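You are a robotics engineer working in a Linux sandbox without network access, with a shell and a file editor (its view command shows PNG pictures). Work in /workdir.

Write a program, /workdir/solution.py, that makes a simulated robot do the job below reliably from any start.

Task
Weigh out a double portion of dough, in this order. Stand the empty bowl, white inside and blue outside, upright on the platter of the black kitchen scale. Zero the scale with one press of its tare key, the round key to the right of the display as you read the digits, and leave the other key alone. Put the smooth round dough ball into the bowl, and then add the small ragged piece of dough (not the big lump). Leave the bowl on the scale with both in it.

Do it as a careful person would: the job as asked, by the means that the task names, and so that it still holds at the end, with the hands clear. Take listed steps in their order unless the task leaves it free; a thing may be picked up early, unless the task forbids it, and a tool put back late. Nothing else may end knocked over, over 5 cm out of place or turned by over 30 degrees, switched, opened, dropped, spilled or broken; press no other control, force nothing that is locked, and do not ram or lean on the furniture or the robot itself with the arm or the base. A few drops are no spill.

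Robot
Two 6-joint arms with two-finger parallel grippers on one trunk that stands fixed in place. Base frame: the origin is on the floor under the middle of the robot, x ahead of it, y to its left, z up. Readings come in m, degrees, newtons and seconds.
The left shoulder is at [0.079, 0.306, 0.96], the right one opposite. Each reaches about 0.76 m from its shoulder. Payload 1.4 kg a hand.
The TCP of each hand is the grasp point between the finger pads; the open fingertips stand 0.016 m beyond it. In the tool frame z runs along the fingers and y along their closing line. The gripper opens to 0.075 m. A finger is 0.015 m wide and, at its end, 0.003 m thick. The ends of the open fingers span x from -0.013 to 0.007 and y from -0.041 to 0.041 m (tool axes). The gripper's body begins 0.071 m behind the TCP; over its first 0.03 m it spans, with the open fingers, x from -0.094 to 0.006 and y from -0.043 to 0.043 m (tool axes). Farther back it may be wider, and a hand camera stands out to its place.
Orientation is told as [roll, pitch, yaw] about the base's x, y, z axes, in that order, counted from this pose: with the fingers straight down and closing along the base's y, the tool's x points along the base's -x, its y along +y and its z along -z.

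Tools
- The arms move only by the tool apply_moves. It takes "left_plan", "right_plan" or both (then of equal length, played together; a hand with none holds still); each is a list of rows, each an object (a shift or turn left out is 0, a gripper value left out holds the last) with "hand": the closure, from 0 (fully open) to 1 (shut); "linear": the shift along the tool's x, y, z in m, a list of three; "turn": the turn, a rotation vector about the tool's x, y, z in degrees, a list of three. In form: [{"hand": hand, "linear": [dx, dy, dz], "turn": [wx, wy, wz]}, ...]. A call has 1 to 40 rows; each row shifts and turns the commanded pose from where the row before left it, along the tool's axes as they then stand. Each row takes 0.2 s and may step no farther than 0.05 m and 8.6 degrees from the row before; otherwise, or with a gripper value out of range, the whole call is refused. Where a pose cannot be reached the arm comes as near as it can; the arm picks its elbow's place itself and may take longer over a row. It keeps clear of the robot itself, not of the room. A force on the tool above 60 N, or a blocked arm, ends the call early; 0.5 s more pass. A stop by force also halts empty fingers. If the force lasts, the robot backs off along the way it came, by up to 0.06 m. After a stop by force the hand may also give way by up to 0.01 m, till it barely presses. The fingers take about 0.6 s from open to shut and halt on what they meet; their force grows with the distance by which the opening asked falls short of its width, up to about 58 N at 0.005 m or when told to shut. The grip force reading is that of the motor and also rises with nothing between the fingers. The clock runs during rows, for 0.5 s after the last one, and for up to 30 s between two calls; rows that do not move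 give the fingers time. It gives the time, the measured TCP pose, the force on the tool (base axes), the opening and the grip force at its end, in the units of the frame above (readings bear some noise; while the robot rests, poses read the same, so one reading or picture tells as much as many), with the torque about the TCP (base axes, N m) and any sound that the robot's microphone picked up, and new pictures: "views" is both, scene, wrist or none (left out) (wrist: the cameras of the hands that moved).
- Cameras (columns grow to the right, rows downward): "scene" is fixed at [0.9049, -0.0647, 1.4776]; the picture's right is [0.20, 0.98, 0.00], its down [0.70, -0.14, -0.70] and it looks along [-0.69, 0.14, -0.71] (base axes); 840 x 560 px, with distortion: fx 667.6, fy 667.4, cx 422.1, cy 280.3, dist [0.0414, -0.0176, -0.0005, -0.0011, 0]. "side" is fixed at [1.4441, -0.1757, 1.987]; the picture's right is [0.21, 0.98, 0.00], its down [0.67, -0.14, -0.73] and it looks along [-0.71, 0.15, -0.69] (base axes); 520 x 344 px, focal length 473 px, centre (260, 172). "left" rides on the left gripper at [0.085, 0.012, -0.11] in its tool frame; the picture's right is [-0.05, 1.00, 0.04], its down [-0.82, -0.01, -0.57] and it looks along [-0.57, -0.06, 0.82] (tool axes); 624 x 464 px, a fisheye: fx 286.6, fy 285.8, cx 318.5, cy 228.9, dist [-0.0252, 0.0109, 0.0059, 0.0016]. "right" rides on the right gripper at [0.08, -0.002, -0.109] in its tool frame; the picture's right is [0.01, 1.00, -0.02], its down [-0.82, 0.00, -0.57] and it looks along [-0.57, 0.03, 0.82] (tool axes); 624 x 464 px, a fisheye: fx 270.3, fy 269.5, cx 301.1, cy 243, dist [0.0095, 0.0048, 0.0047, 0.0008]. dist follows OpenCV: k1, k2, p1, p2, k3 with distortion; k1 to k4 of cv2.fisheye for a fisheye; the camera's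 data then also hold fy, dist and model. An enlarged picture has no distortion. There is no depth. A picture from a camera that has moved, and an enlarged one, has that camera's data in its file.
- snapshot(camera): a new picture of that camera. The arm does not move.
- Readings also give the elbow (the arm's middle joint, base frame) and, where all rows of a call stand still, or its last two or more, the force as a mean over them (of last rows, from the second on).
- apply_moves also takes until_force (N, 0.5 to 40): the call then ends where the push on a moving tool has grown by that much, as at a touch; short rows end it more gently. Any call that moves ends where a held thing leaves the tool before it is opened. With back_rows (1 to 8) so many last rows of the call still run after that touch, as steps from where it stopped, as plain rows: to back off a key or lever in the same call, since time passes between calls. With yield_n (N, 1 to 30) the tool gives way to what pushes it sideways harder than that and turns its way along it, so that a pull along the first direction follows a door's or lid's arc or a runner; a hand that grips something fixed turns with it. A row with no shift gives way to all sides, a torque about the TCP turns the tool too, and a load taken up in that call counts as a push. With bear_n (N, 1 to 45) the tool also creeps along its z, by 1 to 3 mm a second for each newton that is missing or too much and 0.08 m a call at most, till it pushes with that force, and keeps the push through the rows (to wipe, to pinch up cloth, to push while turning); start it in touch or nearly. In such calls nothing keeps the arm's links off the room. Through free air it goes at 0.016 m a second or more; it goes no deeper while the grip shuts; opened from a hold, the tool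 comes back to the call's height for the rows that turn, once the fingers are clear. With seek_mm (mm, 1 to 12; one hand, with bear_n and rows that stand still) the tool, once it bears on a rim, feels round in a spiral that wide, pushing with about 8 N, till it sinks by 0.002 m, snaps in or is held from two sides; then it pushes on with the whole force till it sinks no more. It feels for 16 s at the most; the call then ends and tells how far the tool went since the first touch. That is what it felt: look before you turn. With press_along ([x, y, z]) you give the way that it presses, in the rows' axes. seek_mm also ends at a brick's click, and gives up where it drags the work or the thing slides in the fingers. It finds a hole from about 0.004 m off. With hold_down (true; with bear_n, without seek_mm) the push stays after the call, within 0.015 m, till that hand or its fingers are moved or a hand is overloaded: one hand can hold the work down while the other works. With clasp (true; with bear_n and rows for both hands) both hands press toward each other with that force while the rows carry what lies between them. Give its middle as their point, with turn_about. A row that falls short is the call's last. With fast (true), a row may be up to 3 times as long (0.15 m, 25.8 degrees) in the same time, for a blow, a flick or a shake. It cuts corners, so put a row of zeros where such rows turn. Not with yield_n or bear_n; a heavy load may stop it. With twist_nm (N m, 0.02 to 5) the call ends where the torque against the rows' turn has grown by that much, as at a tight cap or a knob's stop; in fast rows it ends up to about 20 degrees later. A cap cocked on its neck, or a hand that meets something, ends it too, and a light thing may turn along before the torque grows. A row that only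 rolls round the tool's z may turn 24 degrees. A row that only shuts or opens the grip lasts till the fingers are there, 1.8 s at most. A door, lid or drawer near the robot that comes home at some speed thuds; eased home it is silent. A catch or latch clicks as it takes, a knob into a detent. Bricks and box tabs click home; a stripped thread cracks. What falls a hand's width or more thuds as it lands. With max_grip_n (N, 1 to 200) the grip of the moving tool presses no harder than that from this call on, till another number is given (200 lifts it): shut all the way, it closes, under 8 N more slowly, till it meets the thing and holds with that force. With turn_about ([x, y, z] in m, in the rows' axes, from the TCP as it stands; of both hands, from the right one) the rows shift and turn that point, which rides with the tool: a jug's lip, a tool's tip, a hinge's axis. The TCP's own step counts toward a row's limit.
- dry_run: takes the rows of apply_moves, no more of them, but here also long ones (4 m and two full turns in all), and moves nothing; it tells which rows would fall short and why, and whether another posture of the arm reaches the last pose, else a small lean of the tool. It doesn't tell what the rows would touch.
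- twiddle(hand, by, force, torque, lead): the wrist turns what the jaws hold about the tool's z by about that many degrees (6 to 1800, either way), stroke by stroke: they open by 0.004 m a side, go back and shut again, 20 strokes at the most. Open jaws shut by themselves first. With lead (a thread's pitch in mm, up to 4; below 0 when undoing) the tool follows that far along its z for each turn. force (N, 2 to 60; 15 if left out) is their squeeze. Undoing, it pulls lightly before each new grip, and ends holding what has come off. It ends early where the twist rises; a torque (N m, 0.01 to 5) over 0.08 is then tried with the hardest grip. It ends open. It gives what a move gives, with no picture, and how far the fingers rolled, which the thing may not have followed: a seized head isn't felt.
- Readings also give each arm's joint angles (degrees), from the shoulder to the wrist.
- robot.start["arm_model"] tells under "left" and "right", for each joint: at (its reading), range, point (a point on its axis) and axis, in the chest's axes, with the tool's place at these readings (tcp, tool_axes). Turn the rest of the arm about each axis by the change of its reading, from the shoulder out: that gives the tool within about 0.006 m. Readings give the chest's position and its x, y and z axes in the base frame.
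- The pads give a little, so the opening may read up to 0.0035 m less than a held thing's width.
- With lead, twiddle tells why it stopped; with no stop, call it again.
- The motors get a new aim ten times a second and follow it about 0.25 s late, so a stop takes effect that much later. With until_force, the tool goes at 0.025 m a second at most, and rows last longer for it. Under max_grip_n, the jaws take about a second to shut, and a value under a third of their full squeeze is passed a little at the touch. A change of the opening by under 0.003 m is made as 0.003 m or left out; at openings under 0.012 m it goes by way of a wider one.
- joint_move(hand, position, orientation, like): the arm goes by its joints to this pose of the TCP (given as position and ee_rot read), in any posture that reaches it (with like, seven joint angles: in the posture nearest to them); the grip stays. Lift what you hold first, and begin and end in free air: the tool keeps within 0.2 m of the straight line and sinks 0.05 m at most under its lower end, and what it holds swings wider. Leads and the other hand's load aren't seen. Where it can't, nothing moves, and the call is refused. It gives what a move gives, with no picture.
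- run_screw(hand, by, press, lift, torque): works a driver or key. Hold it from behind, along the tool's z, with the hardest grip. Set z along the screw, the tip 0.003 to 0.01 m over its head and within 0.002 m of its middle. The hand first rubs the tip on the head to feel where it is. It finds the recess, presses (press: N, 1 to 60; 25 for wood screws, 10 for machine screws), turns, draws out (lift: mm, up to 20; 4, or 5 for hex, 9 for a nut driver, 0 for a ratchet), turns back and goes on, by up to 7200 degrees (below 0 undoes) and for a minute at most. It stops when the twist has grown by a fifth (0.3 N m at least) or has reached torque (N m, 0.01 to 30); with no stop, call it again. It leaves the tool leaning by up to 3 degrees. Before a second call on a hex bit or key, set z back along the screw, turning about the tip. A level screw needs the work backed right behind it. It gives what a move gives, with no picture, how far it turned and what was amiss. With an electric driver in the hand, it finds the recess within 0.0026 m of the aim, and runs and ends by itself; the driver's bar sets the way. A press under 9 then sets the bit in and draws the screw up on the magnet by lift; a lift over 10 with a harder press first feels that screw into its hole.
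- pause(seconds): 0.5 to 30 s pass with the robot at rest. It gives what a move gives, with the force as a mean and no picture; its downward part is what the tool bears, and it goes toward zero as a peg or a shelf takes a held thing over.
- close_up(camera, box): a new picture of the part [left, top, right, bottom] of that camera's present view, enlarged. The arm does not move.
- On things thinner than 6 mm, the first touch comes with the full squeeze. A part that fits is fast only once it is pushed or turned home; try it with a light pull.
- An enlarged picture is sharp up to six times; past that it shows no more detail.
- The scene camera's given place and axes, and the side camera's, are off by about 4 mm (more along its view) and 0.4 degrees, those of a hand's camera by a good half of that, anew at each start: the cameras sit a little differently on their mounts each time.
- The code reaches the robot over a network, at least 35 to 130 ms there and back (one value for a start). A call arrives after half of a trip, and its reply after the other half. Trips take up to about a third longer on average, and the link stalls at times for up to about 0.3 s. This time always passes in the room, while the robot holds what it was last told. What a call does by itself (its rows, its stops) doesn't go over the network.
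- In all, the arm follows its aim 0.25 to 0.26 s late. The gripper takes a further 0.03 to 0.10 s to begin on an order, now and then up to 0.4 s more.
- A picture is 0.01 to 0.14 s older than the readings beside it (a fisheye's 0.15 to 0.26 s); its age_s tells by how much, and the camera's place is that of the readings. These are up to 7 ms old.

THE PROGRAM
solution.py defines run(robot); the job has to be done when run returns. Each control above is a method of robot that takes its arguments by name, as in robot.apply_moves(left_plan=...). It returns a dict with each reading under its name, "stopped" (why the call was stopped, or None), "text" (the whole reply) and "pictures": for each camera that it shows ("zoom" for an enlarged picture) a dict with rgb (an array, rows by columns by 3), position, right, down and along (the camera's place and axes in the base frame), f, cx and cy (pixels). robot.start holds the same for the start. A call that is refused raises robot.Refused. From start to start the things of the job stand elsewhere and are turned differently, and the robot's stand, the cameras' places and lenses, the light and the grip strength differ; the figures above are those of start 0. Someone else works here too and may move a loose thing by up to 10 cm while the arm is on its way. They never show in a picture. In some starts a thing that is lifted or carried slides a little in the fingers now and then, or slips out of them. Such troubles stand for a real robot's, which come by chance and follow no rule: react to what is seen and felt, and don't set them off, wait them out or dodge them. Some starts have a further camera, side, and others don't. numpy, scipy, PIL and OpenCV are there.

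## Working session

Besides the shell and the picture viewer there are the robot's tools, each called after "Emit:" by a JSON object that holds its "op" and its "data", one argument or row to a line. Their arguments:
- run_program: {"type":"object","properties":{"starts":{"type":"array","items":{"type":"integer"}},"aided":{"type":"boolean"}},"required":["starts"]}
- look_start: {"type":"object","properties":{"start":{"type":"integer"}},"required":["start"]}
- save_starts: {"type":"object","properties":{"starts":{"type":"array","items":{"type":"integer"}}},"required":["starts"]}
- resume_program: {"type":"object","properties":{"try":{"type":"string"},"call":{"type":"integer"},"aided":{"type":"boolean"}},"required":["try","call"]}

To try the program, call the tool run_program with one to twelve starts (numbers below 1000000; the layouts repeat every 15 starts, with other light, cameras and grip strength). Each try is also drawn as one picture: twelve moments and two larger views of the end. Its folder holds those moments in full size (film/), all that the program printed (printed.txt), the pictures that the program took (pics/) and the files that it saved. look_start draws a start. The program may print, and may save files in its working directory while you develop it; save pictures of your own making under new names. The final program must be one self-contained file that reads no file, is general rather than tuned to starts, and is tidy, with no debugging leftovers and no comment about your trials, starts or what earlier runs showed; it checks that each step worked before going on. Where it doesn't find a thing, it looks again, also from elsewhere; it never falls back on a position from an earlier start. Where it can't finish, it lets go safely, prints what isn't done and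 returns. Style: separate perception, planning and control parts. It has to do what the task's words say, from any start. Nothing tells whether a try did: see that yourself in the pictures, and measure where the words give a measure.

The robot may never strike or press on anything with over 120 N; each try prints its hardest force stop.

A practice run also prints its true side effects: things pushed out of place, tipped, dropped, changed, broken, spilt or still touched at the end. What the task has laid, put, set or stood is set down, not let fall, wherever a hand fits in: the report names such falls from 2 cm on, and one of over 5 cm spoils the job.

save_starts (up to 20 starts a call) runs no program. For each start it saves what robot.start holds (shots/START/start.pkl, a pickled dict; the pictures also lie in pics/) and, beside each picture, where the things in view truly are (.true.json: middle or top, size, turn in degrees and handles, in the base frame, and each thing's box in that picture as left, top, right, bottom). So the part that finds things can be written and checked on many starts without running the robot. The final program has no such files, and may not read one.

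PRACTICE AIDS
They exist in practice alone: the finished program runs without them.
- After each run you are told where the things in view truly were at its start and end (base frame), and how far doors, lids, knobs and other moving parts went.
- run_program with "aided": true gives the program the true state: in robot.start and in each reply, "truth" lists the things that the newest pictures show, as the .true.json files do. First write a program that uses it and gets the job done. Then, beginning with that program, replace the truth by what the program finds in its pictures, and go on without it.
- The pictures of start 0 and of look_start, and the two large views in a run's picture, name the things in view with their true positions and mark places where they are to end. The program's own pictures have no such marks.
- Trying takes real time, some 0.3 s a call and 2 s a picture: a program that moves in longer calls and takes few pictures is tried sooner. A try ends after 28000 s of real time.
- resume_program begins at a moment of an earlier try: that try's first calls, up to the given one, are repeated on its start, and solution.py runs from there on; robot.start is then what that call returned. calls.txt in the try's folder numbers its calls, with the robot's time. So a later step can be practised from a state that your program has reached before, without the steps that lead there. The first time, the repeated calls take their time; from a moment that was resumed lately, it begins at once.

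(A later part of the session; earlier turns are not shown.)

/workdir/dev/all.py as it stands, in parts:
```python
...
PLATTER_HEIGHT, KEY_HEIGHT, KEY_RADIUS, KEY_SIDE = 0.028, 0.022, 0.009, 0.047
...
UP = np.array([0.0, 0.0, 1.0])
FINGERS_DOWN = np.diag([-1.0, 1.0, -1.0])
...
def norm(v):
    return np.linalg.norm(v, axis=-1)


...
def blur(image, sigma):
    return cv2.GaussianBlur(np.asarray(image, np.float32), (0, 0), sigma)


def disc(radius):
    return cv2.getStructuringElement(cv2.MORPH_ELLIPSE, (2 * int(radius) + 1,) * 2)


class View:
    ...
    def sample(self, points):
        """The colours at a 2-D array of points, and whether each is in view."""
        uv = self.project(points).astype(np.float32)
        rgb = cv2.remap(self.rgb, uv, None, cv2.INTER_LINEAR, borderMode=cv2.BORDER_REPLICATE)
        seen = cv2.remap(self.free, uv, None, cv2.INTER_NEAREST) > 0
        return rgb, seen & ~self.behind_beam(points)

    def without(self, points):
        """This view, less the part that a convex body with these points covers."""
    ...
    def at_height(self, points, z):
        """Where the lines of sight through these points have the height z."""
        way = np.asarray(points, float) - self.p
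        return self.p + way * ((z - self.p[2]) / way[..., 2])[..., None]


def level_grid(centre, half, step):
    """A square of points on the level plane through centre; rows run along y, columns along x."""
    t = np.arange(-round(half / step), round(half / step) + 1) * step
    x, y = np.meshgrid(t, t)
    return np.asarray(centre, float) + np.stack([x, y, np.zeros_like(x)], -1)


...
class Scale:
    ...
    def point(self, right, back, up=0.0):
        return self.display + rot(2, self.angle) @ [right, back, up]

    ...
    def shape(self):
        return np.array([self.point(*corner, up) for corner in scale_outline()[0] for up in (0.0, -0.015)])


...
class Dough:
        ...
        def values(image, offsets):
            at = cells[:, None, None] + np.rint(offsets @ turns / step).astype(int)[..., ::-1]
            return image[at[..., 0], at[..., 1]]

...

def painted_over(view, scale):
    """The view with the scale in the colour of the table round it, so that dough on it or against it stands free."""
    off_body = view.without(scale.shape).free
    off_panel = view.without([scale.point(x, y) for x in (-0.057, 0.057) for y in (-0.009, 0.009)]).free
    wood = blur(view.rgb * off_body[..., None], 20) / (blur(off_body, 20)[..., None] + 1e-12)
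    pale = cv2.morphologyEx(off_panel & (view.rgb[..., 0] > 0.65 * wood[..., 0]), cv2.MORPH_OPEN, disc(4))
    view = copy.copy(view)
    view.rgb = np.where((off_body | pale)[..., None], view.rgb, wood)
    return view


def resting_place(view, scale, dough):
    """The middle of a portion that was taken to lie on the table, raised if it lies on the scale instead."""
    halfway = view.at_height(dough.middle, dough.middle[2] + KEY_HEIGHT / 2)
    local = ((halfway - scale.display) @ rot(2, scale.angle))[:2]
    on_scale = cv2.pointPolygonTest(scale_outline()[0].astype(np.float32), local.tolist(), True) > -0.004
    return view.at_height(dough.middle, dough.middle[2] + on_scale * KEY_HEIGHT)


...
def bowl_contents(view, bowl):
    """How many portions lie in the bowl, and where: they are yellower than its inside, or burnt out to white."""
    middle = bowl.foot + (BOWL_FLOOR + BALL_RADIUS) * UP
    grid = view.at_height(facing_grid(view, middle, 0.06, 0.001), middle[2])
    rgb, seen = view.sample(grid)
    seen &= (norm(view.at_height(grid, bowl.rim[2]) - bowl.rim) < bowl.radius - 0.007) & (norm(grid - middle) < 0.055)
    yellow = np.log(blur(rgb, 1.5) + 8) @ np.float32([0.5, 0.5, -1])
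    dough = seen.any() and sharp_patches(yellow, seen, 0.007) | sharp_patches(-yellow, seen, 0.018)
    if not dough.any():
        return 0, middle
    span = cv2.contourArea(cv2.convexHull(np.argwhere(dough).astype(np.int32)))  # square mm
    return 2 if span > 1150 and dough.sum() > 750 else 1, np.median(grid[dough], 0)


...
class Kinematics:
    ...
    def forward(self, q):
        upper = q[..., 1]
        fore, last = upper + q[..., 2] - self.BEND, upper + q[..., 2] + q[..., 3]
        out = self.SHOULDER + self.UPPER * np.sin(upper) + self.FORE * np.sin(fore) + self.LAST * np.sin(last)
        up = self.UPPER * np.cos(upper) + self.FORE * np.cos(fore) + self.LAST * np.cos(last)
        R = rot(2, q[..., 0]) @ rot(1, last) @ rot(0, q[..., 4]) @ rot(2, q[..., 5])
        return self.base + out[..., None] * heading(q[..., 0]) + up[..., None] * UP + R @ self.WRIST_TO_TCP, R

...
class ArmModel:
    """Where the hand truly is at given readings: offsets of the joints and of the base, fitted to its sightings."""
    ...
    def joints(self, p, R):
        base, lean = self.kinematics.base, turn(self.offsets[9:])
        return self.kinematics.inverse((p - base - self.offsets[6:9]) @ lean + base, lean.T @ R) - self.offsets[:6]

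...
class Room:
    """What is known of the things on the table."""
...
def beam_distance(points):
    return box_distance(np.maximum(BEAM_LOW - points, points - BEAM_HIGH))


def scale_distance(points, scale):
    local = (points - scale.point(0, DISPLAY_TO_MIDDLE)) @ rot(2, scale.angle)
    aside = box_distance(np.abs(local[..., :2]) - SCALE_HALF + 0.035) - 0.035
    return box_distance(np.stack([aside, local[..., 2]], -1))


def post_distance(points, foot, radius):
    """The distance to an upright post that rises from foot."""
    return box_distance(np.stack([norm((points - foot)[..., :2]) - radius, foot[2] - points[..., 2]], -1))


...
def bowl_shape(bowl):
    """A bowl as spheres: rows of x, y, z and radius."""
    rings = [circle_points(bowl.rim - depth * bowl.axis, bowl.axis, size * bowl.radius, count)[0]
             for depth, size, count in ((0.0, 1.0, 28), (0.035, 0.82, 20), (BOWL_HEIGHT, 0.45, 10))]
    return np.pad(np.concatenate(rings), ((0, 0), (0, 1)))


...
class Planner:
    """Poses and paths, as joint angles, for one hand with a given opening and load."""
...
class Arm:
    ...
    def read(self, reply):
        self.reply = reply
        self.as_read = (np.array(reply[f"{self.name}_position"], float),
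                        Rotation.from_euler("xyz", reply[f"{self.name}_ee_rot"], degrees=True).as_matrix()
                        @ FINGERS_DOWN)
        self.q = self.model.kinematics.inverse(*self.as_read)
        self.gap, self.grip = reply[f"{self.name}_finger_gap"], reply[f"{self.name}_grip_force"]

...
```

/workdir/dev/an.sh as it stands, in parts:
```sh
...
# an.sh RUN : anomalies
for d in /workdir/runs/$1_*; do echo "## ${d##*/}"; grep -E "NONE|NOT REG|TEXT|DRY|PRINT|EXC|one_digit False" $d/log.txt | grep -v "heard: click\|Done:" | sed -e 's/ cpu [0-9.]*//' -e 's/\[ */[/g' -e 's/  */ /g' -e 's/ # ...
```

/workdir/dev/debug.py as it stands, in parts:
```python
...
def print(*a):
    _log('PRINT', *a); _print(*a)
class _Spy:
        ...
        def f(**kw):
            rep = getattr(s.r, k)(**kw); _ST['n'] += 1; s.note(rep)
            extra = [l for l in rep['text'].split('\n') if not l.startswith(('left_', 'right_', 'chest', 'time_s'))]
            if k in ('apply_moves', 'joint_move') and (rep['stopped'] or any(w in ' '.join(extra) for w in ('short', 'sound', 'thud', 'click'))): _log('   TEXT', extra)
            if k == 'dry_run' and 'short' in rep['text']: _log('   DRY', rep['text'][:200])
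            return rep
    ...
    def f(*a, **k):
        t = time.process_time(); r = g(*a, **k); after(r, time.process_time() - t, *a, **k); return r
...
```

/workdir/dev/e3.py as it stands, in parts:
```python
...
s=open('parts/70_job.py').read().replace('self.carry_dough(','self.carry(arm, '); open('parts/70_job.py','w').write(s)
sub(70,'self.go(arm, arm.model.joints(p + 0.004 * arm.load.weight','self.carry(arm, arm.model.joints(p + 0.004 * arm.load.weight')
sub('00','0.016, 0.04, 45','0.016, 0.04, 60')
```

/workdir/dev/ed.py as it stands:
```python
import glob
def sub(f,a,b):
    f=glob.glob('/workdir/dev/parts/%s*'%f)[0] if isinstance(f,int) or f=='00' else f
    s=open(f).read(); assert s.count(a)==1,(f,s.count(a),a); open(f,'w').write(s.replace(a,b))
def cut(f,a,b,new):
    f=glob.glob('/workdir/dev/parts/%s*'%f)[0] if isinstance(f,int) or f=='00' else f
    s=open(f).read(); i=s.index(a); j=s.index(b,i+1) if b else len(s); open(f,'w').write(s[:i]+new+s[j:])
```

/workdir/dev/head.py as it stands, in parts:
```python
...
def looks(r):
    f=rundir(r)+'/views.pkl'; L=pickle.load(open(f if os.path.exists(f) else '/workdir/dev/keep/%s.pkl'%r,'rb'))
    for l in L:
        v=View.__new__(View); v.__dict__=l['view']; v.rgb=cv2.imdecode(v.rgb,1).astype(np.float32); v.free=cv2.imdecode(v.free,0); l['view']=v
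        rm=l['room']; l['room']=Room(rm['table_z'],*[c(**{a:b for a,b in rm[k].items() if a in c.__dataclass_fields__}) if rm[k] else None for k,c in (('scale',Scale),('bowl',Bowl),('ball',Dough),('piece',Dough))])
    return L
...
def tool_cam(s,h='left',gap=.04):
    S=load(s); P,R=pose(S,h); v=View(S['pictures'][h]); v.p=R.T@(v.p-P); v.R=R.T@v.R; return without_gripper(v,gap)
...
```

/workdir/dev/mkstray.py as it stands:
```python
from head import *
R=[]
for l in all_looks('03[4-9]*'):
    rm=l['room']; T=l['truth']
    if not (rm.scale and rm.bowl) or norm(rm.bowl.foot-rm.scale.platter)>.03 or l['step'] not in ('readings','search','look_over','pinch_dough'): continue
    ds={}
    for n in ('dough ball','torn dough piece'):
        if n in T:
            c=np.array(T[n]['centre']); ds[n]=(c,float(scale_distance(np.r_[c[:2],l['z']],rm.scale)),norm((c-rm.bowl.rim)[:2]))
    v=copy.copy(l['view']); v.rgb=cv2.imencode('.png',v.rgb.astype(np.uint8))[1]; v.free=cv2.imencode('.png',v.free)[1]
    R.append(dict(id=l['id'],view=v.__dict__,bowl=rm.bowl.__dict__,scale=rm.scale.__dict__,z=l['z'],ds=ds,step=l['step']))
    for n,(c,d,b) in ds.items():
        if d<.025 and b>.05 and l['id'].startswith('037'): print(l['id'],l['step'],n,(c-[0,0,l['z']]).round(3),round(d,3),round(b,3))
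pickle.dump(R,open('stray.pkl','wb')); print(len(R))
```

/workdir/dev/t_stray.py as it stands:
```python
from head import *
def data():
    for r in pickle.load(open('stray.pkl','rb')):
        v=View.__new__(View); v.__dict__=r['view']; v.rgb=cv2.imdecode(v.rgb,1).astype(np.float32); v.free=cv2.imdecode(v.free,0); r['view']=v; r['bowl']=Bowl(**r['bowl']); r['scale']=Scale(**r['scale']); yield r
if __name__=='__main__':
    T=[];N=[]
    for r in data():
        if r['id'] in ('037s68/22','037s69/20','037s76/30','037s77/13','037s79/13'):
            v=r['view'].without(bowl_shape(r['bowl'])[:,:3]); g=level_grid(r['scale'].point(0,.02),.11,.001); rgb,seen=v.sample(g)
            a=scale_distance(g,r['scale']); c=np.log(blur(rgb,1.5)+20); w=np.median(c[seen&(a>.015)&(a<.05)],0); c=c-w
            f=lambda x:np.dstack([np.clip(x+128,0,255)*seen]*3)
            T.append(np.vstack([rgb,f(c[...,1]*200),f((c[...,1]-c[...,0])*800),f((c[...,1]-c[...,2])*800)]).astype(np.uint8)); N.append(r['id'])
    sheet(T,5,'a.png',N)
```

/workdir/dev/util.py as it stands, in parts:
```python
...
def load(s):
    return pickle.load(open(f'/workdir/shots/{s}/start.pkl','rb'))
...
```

Emit:
{"op": "run_program", "data": {
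  "starts": [3001,3002,3003,3004,3005,3006,3007,3008,3011,3012,3013,3014],
  "aided": true
}}

```text
start 3001: the program ran to its end; ended at 235 s after 193 calls; force stops 0; side effects: none; picture: runs/040_start3001/film.png
truly, at the start (base frame, m): cereal bowl middle [0.281, -0.326, 0.75], turned 104.0 degrees; scale platter top [0.293, -0.077, 0.744], turned 169.0 degrees; tare key middle [0.267, 0.034, 0.737], slid to -0.0 (shut 0.0, open 0.002); dough ball middle [0.279, 0.186, 0.729]; torn dough piece middle [0.377, 0.168, 0.724]; power key middle [0.359, 0.015, 0.737], slid to -0.0 (shut 0.0, open 0.002); kitchen scale middle [0.299, -0.047, 0.73], turned 169.0 degrees; ball tray middle [0.589, -0.326, 0.725], turned 84.0 degrees
truly, at the end (base frame, m): cereal bowl middle [0.29, -0.077, 0.778], turned 126.0 degrees; scale platter top [0.293, -0.077, 0.744], turned 169.0 degrees; tare key middle [0.267, 0.034, 0.737], slid to -0.0 (shut 0.0, open 0.002); dough ball middle [0.298, -0.088, 0.765]; torn dough piece middle [0.273, -0.06, 0.762]; ball tray middle [0.589, -0.326, 0.725], turned 84.0 degrees; kitchen scale middle [0.299, -0.048, 0.73], turned 169.0 degrees; power key middle [0.359, 0.015, 0.737], slid to -0.0 (shut 0.0, open 0.002)
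truly, parts that move: tare key slides from 0 (shut) to 2 (open) mm: -0 at the start, -0 to 1.5 on the way, -0 at the end; power key slides from 0 (shut) to 2 (open) mm: -0 at the start, -0 to -0 on the way, -0 at the end
Done: the bowl stands on the zeroed scale with both portions of dough in it.

start 3002: the program ran to its end; ended at 209 s after 156 calls; force stops 0; side effects: none; picture: runs/040_start3002/film.png
truly, at the start (base frame, m): cereal bowl middle [0.583, -0.106, 0.759], turned 115.0 degrees; scale platter top [0.384, 0.07, 0.753], turned -147.0 degrees; tare key middle [0.288, 0.13, 0.746], slid to -0.0 (shut 0.0, open 0.002); dough ball middle [0.169, 0.208, 0.737]; torn dough piece middle [0.242, 0.276, 0.733]; power key middle [0.366, 0.182, 0.746], slid to -0.0 (shut 0.0, open 0.002); kitchen scale middle [0.367, 0.095, 0.739], turned -147.0 degrees; dough lump middle [0.396, 0.51, 0.751]; dough tray middle [0.424, 0.494, 0.733], turned 136.0 degrees
truly, at the end (base frame, m): cereal bowl middle [0.378, 0.068, 0.787], turned 127.0 degrees; scale platter top [0.384, 0.07, 0.753], turned -147.0 degrees; tare key middle [0.288, 0.13, 0.746], slid to -0.0 (shut 0.0, open 0.002); dough ball middle [0.384, 0.07, 0.774]; torn dough piece middle [0.36, 0.044, 0.773]; dough lump middle [0.396, 0.51, 0.751]; dough tray middle [0.424, 0.494, 0.733], turned 136.0 degrees; power key middle [0.366, 0.182, 0.746], slid to -0.0 (shut 0.0, open 0.002); kitchen scale middle [0.367, 0.095, 0.739], turned -147.0 degrees
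truly, parts that move: tare key slides from 0 (shut) to 2 (open) mm: -0 at the start, -0 to 1.5 on the way, -0 at the end; power key slides from 0 (shut) to 2 (open) mm: -0 at the start, -0 to -0 on the way, -0 at the end
Done: the bowl stands on the zeroed scale with both portions of dough in it.

start 3003: the program ran to its end; ended at 216 s after 164 calls; force stops 0; side effects: none; picture: runs/040_start3003/film.png
truly, at the start (base frame, m): cereal bowl middle [0.556, 0.033, 0.763], turned 46.0 degrees; scale platter top [0.351, 0.244, 0.757], turned -129.0 degrees; tare key middle [0.241, 0.273, 0.75], slid to -0.0 (shut 0.0, open 0.002); dough ball middle [0.142, 0.404, 0.741]; torn dough piece middle [0.222, 0.462, 0.737]; power key middle [0.301, 0.346, 0.75], slid to -0.0 (shut 0.0, open 0.002); kitchen scale middle [0.328, 0.263, 0.743], turned -129.0 degrees; dough lump middle [0.405, 0.675, 0.755]; dough tray middle [0.43, 0.656, 0.737], turned 129.0 degrees
truly, at the end (base frame, m): cereal bowl middle [0.352, 0.245, 0.791], turned 93.0 degrees; scale platter top [0.351, 0.244, 0.757], turned -129.0 degrees; tare key middle [0.241, 0.273, 0.75], slid to -0.0 (shut 0.0, open 0.002); dough ball middle [0.363, 0.25, 0.778]; torn dough piece middle [0.343, 0.22, 0.777]; power key middle [0.301, 0.346, 0.75], slid to -0.0 (shut 0.0, open 0.002); kitchen scale middle [0.328, 0.263, 0.743], turned -129.0 degrees; dough lump middle [0.405, 0.675, 0.755]; dough tray middle [0.43, 0.656, 0.737], turned 129.0 degrees
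truly, parts that move: tare key slides from 0 (shut) to 2 (open) mm: -0 at the start, -0 to 1.5 on the way, -0 at the end; power key slides from 0 (shut) to 2 (open) mm: -0 at the start, -0 to -0 on the way, -0 at the end
Done: the bowl stands on the zeroed scale with both portions of dough in it.

start 3004: the program ran to its end; ended at 204 s after 160 calls; force stops 0; side effects: none; picture: runs/040_start3004/film.png
truly, at the start (base frame, m): cereal bowl middle [0.565, -0.116, 0.746], turned 129.0 degrees; scale platter top [0.442, 0.05, 0.74], turned -139.0 degrees; tare key middle [0.338, 0.097, 0.733], slid to -0.0 (shut 0.0, open 0.002); dough ball middle [0.221, 0.201, 0.725]; torn dough piece middle [0.296, 0.267, 0.72]; power key middle [0.409, 0.159, 0.733], slid to -0.0 (shut 0.0, open 0.002); kitchen scale middle [0.422, 0.073, 0.726], turned -139.0 degrees; dough lump middle [0.459, 0.495, 0.738]; dough tray middle [0.486, 0.478, 0.72], turned 134.0 degrees
truly, at the end (base frame, m): cereal bowl middle [0.439, 0.05, 0.774], turned 150.0 degrees; scale platter top [0.442, 0.05, 0.74], turned -139.0 degrees; tare key middle [0.338, 0.097, 0.733], slid to -0.0 (shut 0.0, open 0.002); dough ball middle [0.445, 0.042, 0.76]; torn dough piece middle [0.436, 0.076, 0.76]; dough lump middle [0.459, 0.495, 0.738]; dough tray middle [0.486, 0.478, 0.72], turned 134.0 degrees; power key middle [0.409, 0.159, 0.733], slid to -0.0 (shut 0.0, open 0.002); kitchen scale middle [0.422, 0.073, 0.726], turned -139.0 degrees
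truly, parts that move: tare key slides from 0 (shut) to 2 (open) mm: -0 at the start, -0 to 1.5 on the way, -0 at the end; power key slides from 0 (shut) to 2 (open) mm: -0 at the start, -0 to -0 on the way, -0 at the end
Done: the bowl stands on the zeroed scale with both portions of dough in it.

start 3005: the program ran to its end; ended at 209 s after 160 calls; force stops 0; side effects: none; picture: runs/040_start3005/film.png
truly, at the start (base frame, m): cereal bowl middle [0.481, -0.076, 0.758], turned -134.0 degrees; scale platter top [0.375, 0.173, 0.751], turned -129.0 degrees; tare key middle [0.265, 0.201, 0.744], slid to -0.0 (shut 0.0, open 0.002); dough ball middle [0.176, 0.33, 0.736]; torn dough piece middle [0.258, 0.386, 0.731]; power key middle [0.324, 0.275, 0.744], slid to -0.0 (shut 0.0, open 0.002); kitchen scale middle [0.352, 0.192, 0.737], turned -129.0 degrees; dough lump middle [0.445, 0.595, 0.749]; dough tray middle [0.47, 0.575, 0.732], turned 127.0 degrees
truly, at the end (base frame, m): cereal bowl middle [0.375, 0.174, 0.785], turned -85.0 degrees; scale platter top [0.375, 0.173, 0.751], turned -129.0 degrees; tare key middle [0.265, 0.201, 0.744], slid to -0.0 (shut 0.0, open 0.002); dough ball middle [0.383, 0.164, 0.772]; torn dough piece middle [0.381, 0.202, 0.771]; power key middle [0.324, 0.275, 0.744], slid to -0.0 (shut 0.0, open 0.002); kitchen scale middle [0.352, 0.192, 0.737], turned -129.0 degrees; dough lump middle [0.445, 0.595, 0.749]; dough tray middle [0.47, 0.575, 0.732], turned 127.0 degrees
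truly, parts that move: tare key slides from 0 (shut) to 2 (open) mm: -0 at the start, -0 to 1.5 on the way, -0 at the end; power key slides from 0 (shut) to 2 (open) mm: -0 at the start, -0 to -0 on the way, -0 at the end
Done: the bowl stands on the zeroed scale with both portions of dough in it.

start 3006: the program ran to its end; ended at 210 s after 167 calls; force stops 0; side effects: none; picture: runs/040_start3006/film.png
truly, at the start (base frame, m): cereal bowl middle [0.522, -0.174, 0.752], turned 125.0 degrees; scale platter top [0.351, 0.112, 0.745], turned -130.0 degrees; tare key middle [0.242, 0.143, 0.739], slid to -0.0 (shut 0.0, open 0.002); dough ball middle [0.156, 0.272, 0.73]; torn dough piece middle [0.238, 0.328, 0.725]; power key middle [0.302, 0.215, 0.739], slid to -0.0 (shut 0.0, open 0.002); kitchen scale middle [0.328, 0.132, 0.732], turned -130.0 degrees; dough lump middle [0.425, 0.537, 0.744]; dough tray middle [0.45, 0.517, 0.726], turned 127.0 degrees
truly, at the end (base frame, m): cereal bowl middle [0.352, 0.115, 0.779], turned 158.0 degrees; scale platter top [0.351, 0.112, 0.745], turned -130.0 degrees; tare key middle [0.242, 0.143, 0.739], slid to -0.0 (shut 0.0, open 0.002); dough ball middle [0.355, 0.106, 0.766]; torn dough piece middle [0.374, 0.135, 0.767]; power key middle [0.302, 0.215, 0.739], slid to -0.0 (shut 0.0, open 0.002); dough lump middle [0.425, 0.537, 0.744]; dough tray middle [0.45, 0.517, 0.726], turned 127.0 degrees; kitchen scale middle [0.328, 0.132, 0.732], turned -130.0 degrees
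truly, parts that move: tare key slides from 0 (shut) to 2 (open) mm: -0 at the start, -0 to 1.5 on the way, -0 at the end; power key slides from 0 (shut) to 2 (open) mm: -0 at the start, -0 to -0 on the way, -0 at the end
Done: the bowl stands on the zeroed scale with both portions of dough in it.

start 3007: the program ran to its end; ended at 265 s after 208 calls; force stops 0; side effects: none; picture: runs/040_start3007/film.png
truly, at the start (base frame, m): cereal bowl middle [0.564, -0.14, 0.749], turned 152.0 degrees; scale platter top [0.387, 0.107, 0.743], turned -129.0 degrees; tare key middle [0.277, 0.135, 0.736], slid to -0.0 (shut 0.0, open 0.002); dough ball middle [0.172, 0.234, 0.728]; torn dough piece middle [0.243, 0.303, 0.723]; power key middle [0.336, 0.208, 0.736], slid to -0.0 (shut 0.0, open 0.002); kitchen scale middle [0.364, 0.126, 0.729], turned -129.0 degrees; dough lump middle [0.393, 0.54, 0.741]; dough tray middle [0.421, 0.525, 0.724], turned 137.0 degrees
truly, at the end (base frame, m): cereal bowl middle [0.387, 0.11, 0.777], turned -174.0 degrees; scale platter top [0.387, 0.107, 0.743], turned -129.0 degrees; tare key middle [0.277, 0.135, 0.736], slid to -0.0 (shut 0.0, open 0.002); dough ball middle [0.399, 0.09, 0.759]; torn dough piece middle [0.389, 0.132, 0.763]; power key middle [0.336, 0.208, 0.736], slid to -0.0 (shut 0.0, open 0.002); dough lump middle [0.393, 0.54, 0.741]; dough tray middle [0.421, 0.525, 0.724], turned 137.0 degrees; kitchen scale middle [0.364, 0.126, 0.729], turned -129.0 degrees
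truly, parts that move: tare key slides from 0 (shut) to 2 (open) mm: -0 at the start, -0 to 1.5 on the way, -0 at the end; power key slides from 0 (shut) to 2 (open) mm: -0 at the start, -0 to -0 on the way, -0 at the end
Done: the bowl stands on the zeroed scale with both portions of dough in it.

start 3008: the program ran to its end; ended at 221 s after 173 calls; force stops 0; side effects: none; picture: runs/040_start3008/film.png
truly, at the start (base frame, m): cereal bowl middle [0.548, -0.136, 0.756], turned 110.0 degrees; scale platter top [0.399, 0.109, 0.75], turned -146.0 degrees; tare key middle [0.303, 0.168, 0.743], slid to -0.0 (shut 0.0, open 0.002); dough ball middle [0.205, 0.264, 0.735]; torn dough piece middle [0.285, 0.323, 0.73]; power key middle [0.381, 0.221, 0.743], slid to -0.0 (shut 0.0, open 0.002); kitchen scale middle [0.383, 0.134, 0.736], turned -146.0 degrees; dough lump middle [0.465, 0.538, 0.748]; dough tray middle [0.491, 0.519, 0.73], turned 129.0 degrees
truly, at the end (base frame, m): cereal bowl middle [0.399, 0.108, 0.784], turned 147.0 degrees; scale platter top [0.399, 0.109, 0.75], turned -146.0 degrees; tare key middle [0.303, 0.168, 0.743], slid to -0.0 (shut 0.0, open 0.002); dough ball middle [0.404, 0.098, 0.772]; torn dough piece middle [0.407, 0.135, 0.77]; power key middle [0.381, 0.221, 0.743], slid to -0.0 (shut 0.0, open 0.002); dough lump middle [0.465, 0.538, 0.748]; dough tray middle [0.491, 0.519, 0.73], turned 129.0 degrees; kitchen scale middle [0.383, 0.134, 0.736], turned -146.0 degrees
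truly, parts that move: tare key slides from 0 (shut) to 2 (open) mm: -0 at the start, -0 to 1.5 on the way, -0 at the end; power key slides from 0 (shut) to 2 (open) mm: -0 at the start, -0 to -0 on the way, -0 at the end
Done: the bowl stands on the zeroed scale with both portions of dough in it.

start 3011: the program ran to its end; ended at 234 s after 183 calls; force stops 0; side effects: none; picture: runs/040_start3011/film.png
truly, at the start (base frame, m): cereal bowl middle [0.488, -0.06, 0.759], turned 51.0 degrees; scale platter top [0.341, 0.231, 0.753], turned -144.0 degrees; tare key middle [0.243, 0.288, 0.746], slid to -0.0 (shut 0.0, open 0.002); dough ball middle [0.149, 0.39, 0.738]; torn dough piece middle [0.23, 0.448, 0.733]; power key middle [0.319, 0.343, 0.746], slid to -0.0 (shut 0.0, open 0.002); kitchen scale middle [0.324, 0.256, 0.739], turned -144.0 degrees; dough lump middle [0.413, 0.661, 0.751]; dough tray middle [0.439, 0.642, 0.733], turned 128.0 degrees
truly, at the end (base frame, m): cereal bowl middle [0.341, 0.228, 0.787], turned 135.0 degrees; scale platter top [0.341, 0.231, 0.753], turned -144.0 degrees; tare key middle [0.243, 0.288, 0.746], slid to -0.0 (shut 0.0, open 0.002); dough ball middle [0.353, 0.235, 0.773]; torn dough piece middle [0.333, 0.211, 0.77]; power key middle [0.319, 0.343, 0.746], slid to -0.0 (shut 0.0, open 0.002); kitchen scale middle [0.324, 0.256, 0.739], turned -144.0 degrees; dough lump middle [0.413, 0.661, 0.751]; dough tray middle [0.439, 0.641, 0.733], turned 128.0 degrees
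truly, parts that move: tare key slides from 0 (shut) to 2 (open) mm: -0 at the start, -0 to 1.3 on the way, -0 at the end; power key slides from 0 (shut) to 2 (open) mm: -0 at the start, -0 to -0 on the way, -0 at the end
Done: the bowl stands on the zeroed scale with both portions of dough in it.

start 3012: the program ran to its end; ended at 220 s after 165 calls; force stops 0; side effects: none; picture: runs/040_start3012/film.png
truly, at the start (base frame, m): cereal bowl middle [0.547, 0.019, 0.76], turned 168.0 degrees; scale platter top [0.37, 0.191, 0.754], turned -137.0 degrees; tare key middle [0.265, 0.234, 0.747], slid to -0.0 (shut 0.0, open 0.002); dough ball middle [0.147, 0.316, 0.738]; torn dough piece middle [0.218, 0.386, 0.734]; power key middle [0.334, 0.299, 0.747], slid to -0.0 (shut 0.0, open 0.002); kitchen scale middle [0.35, 0.213, 0.74], turned -137.0 degrees; dough lump middle [0.364, 0.625, 0.752]; dough tray middle [0.392, 0.61, 0.734], turned 138.0 degrees
truly, at the end (base frame, m): cereal bowl middle [0.369, 0.194, 0.788], turned -151.0 degrees; scale platter top [0.37, 0.191, 0.754], turned -137.0 degrees; tare key middle [0.265, 0.234, 0.747], slid to -0.0 (shut 0.0, open 0.002); dough ball middle [0.371, 0.183, 0.775]; torn dough piece middle [0.398, 0.182, 0.775]; power key middle [0.334, 0.299, 0.747], slid to -0.0 (shut 0.0, open 0.002); kitchen scale middle [0.35, 0.213, 0.74], turned -137.0 degrees; dough lump middle [0.364, 0.625, 0.752]; dough tray middle [0.392, 0.61, 0.734], turned 138.0 degrees
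truly, parts that move: tare key slides from 0 (shut) to 2 (open) mm: -0 at the start, -0 to 1.5 on the way, -0 at the end; power key slides from 0 (shut) to 2 (open) mm: -0 at the start, -0 to -0 on the way, -0 at the end
Done: the bowl stands on the zeroed scale with both portions of dough in it.

start 3013: the program ran to its end; ended at 245 s after 181 calls; force stops 0; side effects: none; picture: runs/040_start3013/film.png
truly, at the start (base frame, m): cereal bowl middle [0.571, -0.117, 0.744], turned -122.0 degrees; scale platter top [0.388, 0.102, 0.738], turned -131.0 degrees; tare key middle [0.279, 0.134, 0.731], slid to -0.0 (shut 0.0, open 0.002); dough ball middle [0.182, 0.246, 0.722]; torn dough piece middle [0.259, 0.309, 0.718]; power key middle [0.341, 0.205, 0.731], slid to -0.0 (shut 0.0, open 0.002); kitchen scale middle [0.365, 0.121, 0.724], turned -131.0 degrees; dough lump middle [0.429, 0.533, 0.736]; dough tray middle [0.455, 0.515, 0.718], turned 132.0 degrees
truly, at the end (base frame, m): cereal bowl middle [0.39, 0.101, 0.772], turned -88.0 degrees; scale platter top [0.388, 0.102, 0.738], turned -131.0 degrees; tare key middle [0.279, 0.134, 0.731], slid to -0.0 (shut 0.0, open 0.002); dough ball middle [0.395, 0.093, 0.755]; torn dough piece middle [0.42, 0.086, 0.761]; power key middle [0.341, 0.205, 0.731], slid to -0.0 (shut 0.0, open 0.002); dough lump middle [0.429, 0.533, 0.736]; dough tray middle [0.455, 0.515, 0.718], turned 132.0 degrees; kitchen scale middle [0.365, 0.121, 0.724], turned -131.0 degrees
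truly, parts that move: tare key slides from 0 (shut) to 2 (open) mm: -0 at the start, -0 to 1.5 on the way, -0 at the end; power key slides from 0 (shut) to 2 (open) mm: -0 at the start, -0 to -0 on the way, -0 at the end
Done: the bowl stands on the zeroed scale with both portions of dough in it.

start 3014: the program ran to its end; ended at 432 s after 369 calls; force stops 0; side effects: none; picture: runs/040_start3014/film.png
truly, at the start (base frame, m): cereal bowl middle [0.435, -0.041, 0.747], turned -70.0 degrees; scale platter top [0.33, 0.13, 0.74], turned -154.0 degrees; tare key middle [0.243, 0.203, 0.734], slid to -0.0 (shut 0.0, open 0.002); dough ball middle [0.136, 0.281, 0.725]; torn dough piece middle [0.215, 0.342, 0.72]; power key middle [0.328, 0.244, 0.734], slid to -0.0 (shut 0.0, open 0.002); dough lump middle [0.39, 0.561, 0.739]; dough tray middle [0.416, 0.542, 0.721], turned 130.0 degrees; kitchen scale middle [0.317, 0.157, 0.727], turned -154.0 degrees
truly, at the end (base frame, m): cereal bowl middle [0.334, 0.126, 0.774], turned -5.0 degrees; scale platter top [0.33, 0.13, 0.74], turned -154.0 degrees; tare key middle [0.243, 0.203, 0.734], slid to -0.0 (shut 0.0, open 0.002); dough ball middle [0.323, 0.134, 0.755]; torn dough piece middle [0.351, 0.108, 0.762]; power key middle [0.328, 0.244, 0.734], slid to -0.0 (shut 0.0, open 0.002); dough lump middle [0.39, 0.561, 0.739]; dough tray middle [0.416, 0.542, 0.721], turned 130.0 degrees; kitchen scale middle [0.317, 0.157, 0.727], turned -154.0 degrees
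truly, parts that move: tare key slides from 0 (shut) to 2 (open) mm: -0 at the start, -0 to 1.5 on the way, -0 at the end; power key slides from 0 (shut) to 2 (open) mm: -0 at the start, -0 to -0 on the way, -0 at the end
Trouble: the fingers don't get to the dough ball.
Trouble: the fingers don't get to the dough ball.
Trouble: the dough ball stayed on the table.
Done: the bowl stands on the zeroed scale with both portions of dough in it.
```

```bash
cd /workdir/dev; awk '$1>125 && $1<372' ../runs/040_start3014/log.txt | grep -E "look [0-9]|find ball|plan take|DRY|TEXT|depth|PRINT|truth moved|draw_out|at tip|arrived" | sed -e 's/ cpu [0-9.]*//' -e 's/\[ */[/g' -e 's/  */ /g' -e 's/ #[0-9]*//' -e 's/left hand would fall short: //' -e 's/ F \[.*gap/ gap/' | cut -c1-150
```

```text
125.1 arrived [-0.6 -0.7 0.7] gap 0.0413 0.0
125.9 look 12 left ok area 0.021 jump [0.8 -0.2 -0.7] tcp [171.4 284.4 31.5]
125.9 find ball hand NONE
125.9 find ball scene NONE
125.9 plan take the dough ball [3 45 137 36 1 -22] ypr [35 35 16] clear [3 4 25 38 51 81 7 2 32 0 3 94]
125.9 DRY row 8, 9 (row 8: the arm would meet the robot's body; short by 0.006 m and 0.0 degrees; no clear posture reaches the last pose from here; it
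129.9 truth moved torn dough piece [0.209, 0.34, 0.723] None
129.9 DRY row 2, 3 (row 2: the arm would meet the robot's body; short by 0.007 m and 0.0 degrees; no clear posture reaches the last pose from here; it
130.8 DRY row 2, 3 (row 2: the arm would meet the robot's body; short by 0.007 m and 0.0 degrees; no clear posture reaches the last pose from here; it
131.7 DRY row 2, 3 (row 2: the arm would meet the robot's body; short by 0.007 m and 0.0 degrees; no clear posture reaches the last pose from here; it
132.6 arrived [12.9 7.6 1.1] gap 0.0413 0.1
132.6 depth -6.6 [9.5 -1.6 22.1]
132.6 PRINT Trouble: the fingers don't get to the dough ball.
135.9 truth moved torn dough piece [0.213, 0.341, 0.72] None
135.9 arrived [2.8 0.1 -2.9] gap 0.0413 0.0
135.9 find ball scene [135. 284.3 726.2] err [-1. 3.3 1.2] score 1.91
141.4 arrived [1.6 0.8 -0.1] gap 0.0413 0.0
142.2 look 13 left ok area 0.084 jump [-0.8 -0.9 1.6] tcp [319. 318.4 97.6]
142.2 find ball hand [135.5 284.3 726.2] err [-0.5 3.3 1.2] score 1.93
142.2 plan take the dough ball [4 44 138 36 1 -21] ypr [36 35 15] clear [4 5 23 40 57 86 6 3 34 0 5 94]
147.8 arrived [-1. -0.8 2.6] gap 0.0413 0.0
148.6 look 14 left ok area 0.017 jump [1.2 -0.3 -1.1] tcp [167.6 298.5 26.1]
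148.6 find ball hand NONE
148.6 find ball scene NONE
148.6 plan take the dough ball [0 45 137 37 1 -15] ypr [24 37 11] clear [5 6 18 24 41 67 6 1 18 1 5 96]
148.6 DRY row 12 (row 12: the arm would meet the robot's body; short by 0.005 m and 0.0 degrees; no clear posture reaches the last pose from here; it 
153.4 DRY row 2 (row 2: the arm would meet the robot's body; short by 0.009 m and 0.0 degrees; no clear posture reaches the last pose from here; it do
154.3 TEXT ["left hand out of reach, approached as far as the arm can: row 1 (row 1: the arm would meet the robot's body; short by 0.003 m and 1.0 deg
154.3 DRY row 2 (row 2: the arm would meet the robot's body; short by 0.008 m and 1.0 degrees; no clear posture reaches the last pose from here; it do
155.3 DRY row 2 (row 2: the arm would meet the robot's body; short by 0.007 m and 1.0 degrees; no clear posture reaches the last pose from here; it do
156.3 arrived [6.8 3.4 3.2] gap 0.0413 0.0
156.3 depth -4.7 [1.3 -1.8 20.7]
178.0 == draw_out ball
181.3 truth moved dough ball [0.158, 0.296, 0.726] None
181.3 at tip [168. 303.2 13.1] miss [-1.7 0.9 -1.3] F [-1.2, -0.8, 2.3] ball [0.158, 0.296, 0.726]
186.1 arrived [-0.4 -1.2 0.1] gap 0.0414 0.0
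186.9 look 15 left ok area 0.051 jump [-0.1 0.3 -0.6] tcp [276. 304.6 91.5]
186.9 find ball hand [154.1 297. 722.7] err [-2.9 3. -2.3] score 0.84
186.9 plan take the dough piece [4 43 136 36 0 -10] ypr [21 34 7] clear [5 11 20 30 50 86 8 6 24 11 13 99]
190.8 arrived [-1.5 0.4 0.4] gap 0.0414 0.0
191.6 look 16 left ok area 0.025 jump [0.1 0.3 0.3] tcp [172.1 297.9 49.9]
191.6 find ball hand [225. 223.9 748.2] err [68. -70.1 23.2] score 0.65
195.3 arrived [0.8 -0.8 2.3] gap 0.0414 0.0
196.1 look 17 left ok area 0.048 jump [0.1 1.1 -0.1] tcp [265.8 263.4 108.2]
196.1 find ball hand [155.3 297.4 722.7] err [-1.7 3.4 -2.3] score 0.81
196.1 plan take the dough piece [14 43 137 35 4 -18] ypr [41 34 8] clear [4 9 25 58 85 115 8 8 52 9 11 96]
200.0 arrived [-0.4 0.3 0.2] gap 0.0414 0.0
200.8 look 18 left ok area 0.033 jump [0.2 -1.4 0. ] tcp [182. 311. 38.]
200.8 find ball hand NONE
200.8 find ball scene NONE
200.8 plan take the dough piece [14 42 137 34 3 -18] ypr [41 33 9] clear [4 9 24 58 86 114 8 9 52 8 12 94]
200.8 DRY row 7 (row 7: the arm would meet the robot's body; short by 0.008 m and 0.0 degrees; no clear posture reaches the last pose from here; it do
205.0 TEXT ["left hand out of reach, approached as far as the arm can: row 6 (row 6: the arm would meet the robot's body; short by 0.003 m and 0.0 deg
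205.8 DRY row 1, 2, 3 (row 1: the arm would meet the robot's body; short by 0.006 m and 1.0 degrees; no clear posture reaches the last pose from here;
205.8 DRY row 1, 2 (row 1: the arm would meet the robot's body; short by 0.011 m and 1.0 degrees; no clear posture reaches the last pose from here; it
205.8 DRY row 1 (row 1: the arm would meet the robot's body; short by 0.016 m and 1.0 degrees; no clear posture reaches the last pose from here; it do
206.9 DRY row 2, 3 (row 2: the arm would meet the robot's body; short by 0.005 m and 0.0 degrees; no clear posture reaches the last pose from here; it
207.8 DRY row 2, 3 (row 2: the arm would meet the robot's body; short by 0.005 m and 0.0 degrees; no clear posture reaches the last pose from here; it
208.7 arrived [8.2 4.6 4.9] gap 0.0414 0.1
208.7 depth -4.3 [3.4 0.6 20.3]
233.8 == draw_out ball
236.3 truth moved dough ball [0.183, 0.281, 0.727] None
236.3 truth moved torn dough piece [0.234, 0.332, 0.723] None
236.3 at tip [189.5 289. 14.8] miss [0.9 1.4 0.7] F [-1.6, 0.1, 1.6] ball [0.183, 0.281, 0.727]
237.3 truth moved torn dough piece [0.231, 0.334, 0.721] None
240.2 arrived [1.8 -0.4 1.7] gap 0.0414 0.0
241.0 look 19 left ok area 0.033 jump [-0.4 0.9 0.4] tcp [259.9 305.1 92.2]
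241.0 find ball hand [180.8 283. 726.2] err [-3.2 -0. 0.2] score 0.70
241.0 plan take the dough ball [11 38 138 31 8 -20] ypr [39 29 3] clear [7 10 35 42 61 94 9 10 36 10 25 92]
245.3 arrived [-1. -0.5 0.1] gap 0.0414 0.1
246.1 look 20 left ok area 0.042 jump [0.1 -0.6 0.2] tcp [195.5 290.9 50.5]
246.1 find ball hand NONE
246.1 find ball scene NONE
246.1 plan take the dough ball [11 38 138 32 8 -20] ypr [39 29 3] clear [7 10 34 41 60 94 9 10 35 11 25 93]
250.6 arrived [0.4 0.2 0.7] gap 0.0414 0.0
250.6 depth 3.3 [-3.5 0.1 12.7]
272.2 truth moved dough ball [0.269, 0.306, 0.796] None
272.2 arrived [1.5 0.5 0.6] gap 0.0109 1.5
273.0 look 21 left ok area 0.032 jump [-1.1 0.7 -0.6] tcp [260.7 305.9 92.3]
273.0 find ball hand [285.9 204.9 744.7] err [16.9 -101.1 -51.3] score 0.59
273.0 PRINT Trouble: the dough ball stayed on the table.
276.6 truth moved dough ball [0.328, 0.379, 0.966] None
276.6 arrived [-1.2 0.7 -0.2] gap 0.0109 1.6
280.5 truth moved dough ball [0.365, 0.167, 0.88] None
280.5 arrived [-2.3 -2.8 1.5] gap 0.0109 1.0
281.3 look 22 left ok area 0.105 jump [1.8 0.1 -1.2] tcp [355.9 172.4 177.3]
285.5 truth moved dough ball [0.28, 0.017, 0.884] None
285.5 arrived [1. 2. -1.8] gap 0.0109 1.4
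286.3 look 23 left ok area 0.069 jump [-1.3 1.4 -1.5] tcp [270.9 24.5 180.6]
292.6 truth moved dough ball [0.468, 0.168, 0.898] None
292.6 arrived [3. 0.4 -2.8] gap 0.0109 1.5
293.4 look 24 left ok area 0.091 jump [0.4 0.1 -0.6] tcp [467.9 168.3 198. ]
293.4 find ball scene NONE
297.9 truth moved dough ball [0.343, 0.273, 0.811] None
297.9 arrived [-0. 1.9 -1.1] gap 0.0109 1.3
298.7 look 25 left ok area 0.058 jump [0.5 0. 0.3] tcp [337.6 271.7 108.7]
298.7 find ball hand NONE
304.0 truth moved dough ball [0.246, 0.13, 0.881] None
304.0 arrived [0.4 -1. 2.4] gap 0.0109 1.2
304.8 look 26 left ok area 0.088 jump [0.9 0.7 -0.1] tcp [237.7 132.9 178.6]
304.8 find ball hand NONE
309.3 truth moved dough ball [0.263, 0.345, 0.885] None
309.3 arrived [-2.3 -0.7 -2. ] gap 0.0109 0.5
310.1 look 27 left ok area 0.075 jump [0.8 -0.4 0.2] tcp [254.6 347.9 181.4]
310.1 find ball hand NONE
313.9 truth moved dough ball [0.359, 0.321, 0.898] None
313.9 arrived [-1.7 -1.7 -1.1] gap 0.0109 1.2
314.7 look 28 left ok area 0.088 jump [-2.6 0.9 0.9] tcp [348.1 324. 192.7]
314.7 find ball hand [237.5 337.6 722.7] err [-121.5 16.6 -175.3] score 0.66
317.0 truth moved dough ball [0.359, 0.298, 0.719] None
319.6 arrived [0.9 0.4 0.4] gap 0.0408 0.1
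320.4 look 29 left ok area 0.056 jump [1.1 -0.7 -1. ] tcp [307. 343.3 89.1]
320.4 find ball hand NONE
324.6 arrived [-1.3 1.8 -2.2] gap 0.0408 0.0
325.4 look 30 left ok area 0.109 jump [0.5 -0.7 -0.9] tcp [264.2 515. 156.6]
325.4 find ball hand [353.1 304.2 726.2] err [-5.9 6.2 7.2] score 1.69
325.4 plan take the dough ball [6 34 124 23 -2 -54] ypr [65 1 0] clear [4 131 185 27 46 33 7 95 48 241 61 130]
331.0 arrived [-1. -1.3 -0.2] gap 0.0408 0.0
331.8 look 31 left ok area 0.059 jump [-0.6 0.9 1.2] tcp [351.5 305.4 51.4]
331.8 find ball hand NONE
331.8 find ball scene NONE
331.8 plan take the dough ball [6 34 124 22 -2 -55] ypr [66 1 0] clear [4 132 187 28 46 30 7 95 48 245 62 128]
339.4 arrived [1.1 -0.8 1.7] gap 0.041 0.1
339.4 depth 6.3 [-0.3 1.4 9.7]
353.5 truth moved dough ball [0.26, 0.502, 0.848] None
353.5 arrived [0.1 -2.2 -0.3] gap 0.0198 0.3
354.4 look 32 left ok area 0.115 jump [0.7 -0.6 -1.4] tcp [264.7 512.7 156.3]
354.4 find ball hand NONE
363.0 truth moved dough ball [0.333, 0.122, 0.826] None
363.0 arrived [-1. -1.5 -0.7] gap 0.0198 0.1
363.8 look 33 left ok area 0.060 jump [0.8 0.7 0.6] tcp [337.7 124.2 134.8]
367.2 truth moved dough ball [0.331, 0.123, 0.762] None
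367.2 arrived [-1.7 0.5 2.2] gap 0.0198 0.4
369.6 truth moved dough ball [0.323, 0.133, 0.756] None
```

```bash
cd /workdir/dev; cat > t_gd9.py <<'E'
from head import *
R=[]
for d in sorted(glob.glob('/workdir/runs/03[4689]*')+glob.glob('/workdir/runs/04*')):
    log=open(d+'/log.txt').read().split('\n'); ts=[float(x.split()[0]) for x in log if ' DRY left' in x and 'row 2' in x[:60]]
    if not ts: continue
    F=pickle.load(open(d+'/joints.pkl','rb')); L=looks(os.path.basename(d)); l=L[-1]; cam=tool_cam(0); cam.p,cam.R=l['cam']; m=ArmModel(1); last=0
    for t in ts:
        if t-last<6: continue
        last=t; f=[f for f in F if f[1]<=t+.01][-1]; aim,q,gap=f[2:]
        pl=Planner(m,cam,Room(.72),np.array([.3,-.4,1]),gap); p,Rm=m.kinematics.forward(aim); P=p+pl.shape[:,:3]@Rm.T
        c=beam_distance(P)-pl.guarded; k=c.argmin(); post=post_distance(P,np.array([.06,.3,.86]),0)-pl.shape[:,3]
        pq,Rq=m.kinematics.forward(q); cq=(beam_distance(pq+pl.shape[:,:3]@Rq.T)-pl.guarded).min()
        print(d[-12:],t,'ypr',Rotation.from_matrix(Rm@FINGERS_DOWN).as_euler('ZYX',degrees=True).round(),'aim %.1f q %.1f'%(c[k]*1e3,cq*1e3),(pl.shape[k,:3]*1e3).round(),'post %.0f'%(post.min()*1e3),'gap',gap,(p*1e3).round())
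E
python t_gd9.py
```

```text
/034_start57 144.0 ypr [ 0. 35. -1.] aim 4.6 q 5.8 [  7.  44. -53.] post 69 gap 0.0407 [143. 321. 745.]
/036_start74 147.3 ypr [40. 32.  5.] aim 4.0 q 2.1 [  7.  45. -53.] post 77 gap 0.0416 [161. 300. 738.]
/039_start82 126.6 ypr [48. 29.  3.] aim 4.9 q 2.8 [  7.  44. -53.] post 112 gap 0.0408 [178. 238. 738.]
/039_start89 150.1 ypr [29. 32. 14.] aim 1.5 q 1.3 [  7.  45. -53.] post 79 gap 0.0412 [151. 291. 736.]
40_start3007 123.8 ypr [46. 30.  3.] aim 6.0 q 4.9 [  7.  44. -53.] post 112 gap 0.0407 [176. 236. 737.]
40_start3014 108.5 ypr [29. 35. 13.] aim 0.6 q 0.1 [  7.  45. -53.] post 82 gap 0.0413 [148. 287. 739.]
40_start3014 129.9 ypr [30. 35. 15.] aim -0.1 q 0.1 [  7.  45. -53.] post 84 gap 0.0413 [149. 291. 738.]
40_start3014 153.4 ypr [19. 37. 10.] aim 0.4 q -0.4 [  7.  45. -53.] post 74 gap 0.0413 [143. 288. 741.]
40_start3014 206.9 ypr [36. 33.  9.] aim 0.3 q 0.3 [  7.  45. -53.] post 86 gap 0.0414 [162. 304. 741.]
```

```bash
cd /workdir/dev; python - <<'E'
from ed import *
cut(30,'def painted_over','def resting_place','''def yellowness(rgb):
    return np.log(rgb + 8) @ np.float32([0.5, 0.5, -1])


def painted_over(view, scale):
    """The view with the scale in the colour of the table round it, so that dough on it or against it stands free."""
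    off_body = view.without(scale.shape).free
    wood = blur(view.rgb * off_body[..., None], 20) / (blur(off_body, 20)[..., None] + 1e-12)
    keys = view.sample(np.concatenate([level_grid(scale.point(x, 0), 0.004, 0.001) for x in (-KEY_SIDE, KEY_SIDE)]))[0]
    grey = min(np.median(half) for half in np.split(yellowness(keys), 2))
    dough = (view.rgb[..., 0] > 0.65 * wood[..., 0]) & (yellowness(blur(view.rgb, 1.5)) > grey + GREY)
    dough = cv2.morphologyEx(dough.astype(np.uint8), cv2.MORPH_OPEN, disc(4))
    view = copy.copy(view)
    view.rgb = np.where((off_body | dough)[..., None], view.rgb, wood)
    return view


''')
sub(35,"np.log(blur(rgb, 1.5) + 8) @ np.float32([0.5, 0.5, -1])","yellowness(blur(rgb, 1.5))")
E
sed -i "s/all_looks('03\[4-9\]\*')/itertools.chain(all_looks('03[78]*'),all_looks('040*14'))/; /startswith('037')/d; /for n,(c,d,b) in ds.items/d" mkstray.py; python mkstray.py; cat > t_stray4.py <<'E'
from t_stray import *
for r in data():
    if r['id'] in ('037s68/18','037s68/22','037s69/20','037s76/30','037s77/13','037s77/24','037s79/27','040s3014/16','040s3014/21','038s76/38','038s77/33'):
        v=r['view']; s=r['scale']; Y=lambda c,h:np.median(yellowness(v.sample(level_grid(c,h,.001))[0]))
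        g=level_grid(s.display,.07,.001); rgb,seen=v.without(bowl_shape(r['bowl'])[:,:3]).sample(g); a=scale_distance(g-.02*UP,s); far=np.min([norm((g-v.at_height(c,g[0,0,2]))) for c,_,_ in r['ds'].values()],0)>.03
        w=np.median(rgb[seen&(a>.015)],0); body=seen&(a<-.006)&far; pale=body&(rgb[...,0]>.65*w[0]); y=yellowness(blur(rgb,1))
        print(r['id'],'keys %.2f %.2f'%(Y(s.tare_key,.004),Y(s.point(-KEY_SIDE,0),.004)),'pale',np.percentile(y[pale],[10,50,90,98]).round(2),'body %.2f'%yellowness(rgb[body].mean(0)),'wood %.2f'%yellowness(w),'dough',[round(float(Y(c,.004)),2) for c,d,b in r['ds'].values() if b>.06],'bowl %.2f'%Y(r['bowl'].rim,.02))
E
python t_stray4.py
```

```text
380
037s68/18 keys -0.00 -0.00 pale [-0.01  0.01  0.05  0.06] body -0.02 wood 0.28 dough [0.05, 0.16] bowl 0.11
037s68/22 keys -0.00 -0.00 pale [-0.    0.01  0.05  0.26] body 0.01 wood 0.27 dough [0.14, 0.3] bowl 0.12
037s69/20 keys 0.05 0.05 pale [0.04 0.06 0.08 0.09] body 0.06 wood 0.37 dough [0.33, 0.28] bowl 0.21
037s76/30 keys -0.04 -0.03 pale [-0.08 -0.05  0.02  0.03] body -0.04 wood 0.39 dough [0.22] bowl 0.14
037s77/13 keys -0.08 -0.01 pale [-0.07 -0.04 -0.02  0.15] body -0.05 wood 0.17 dough [0.12, 0.16] bowl 0.04
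037s77/24 keys -0.04 -0.05 pale [-0.06 -0.04 -0.02  0.19] body -0.04 wood 0.18 dough [0.12, 0.13] bowl 0.04
037s79/27 keys -0.06 -0.09 pale [-0.09 -0.05 -0.01  0.17] body -0.08 wood 0.16 dough [0.08, 0.17] bowl 0.02
038s76/38 keys -0.05 -0.02 pale [-0.09 -0.05 -0.02  0.  ] body -0.08 wood 0.41 dough [0.2] bowl 0.13
038s77/33 keys -0.06 -0.03 pale [-0.08 -0.05  0.15  0.19] body -0.05 wood 0.17 dough [0.18] bowl 0.05
040s3014/16 keys -0.14 -0.11 pale [-0.13 -0.07 -0.    0.  ] body -0.09 wood 0.24 dough [0.05, 0.25] bowl 0.00
040s3014/21 keys -0.14 -0.03 pale [-0.13 -0.08 -0.01  0.26] body -0.11 wood 0.23 dough [0.2, 0.14] bowl 0.00
```

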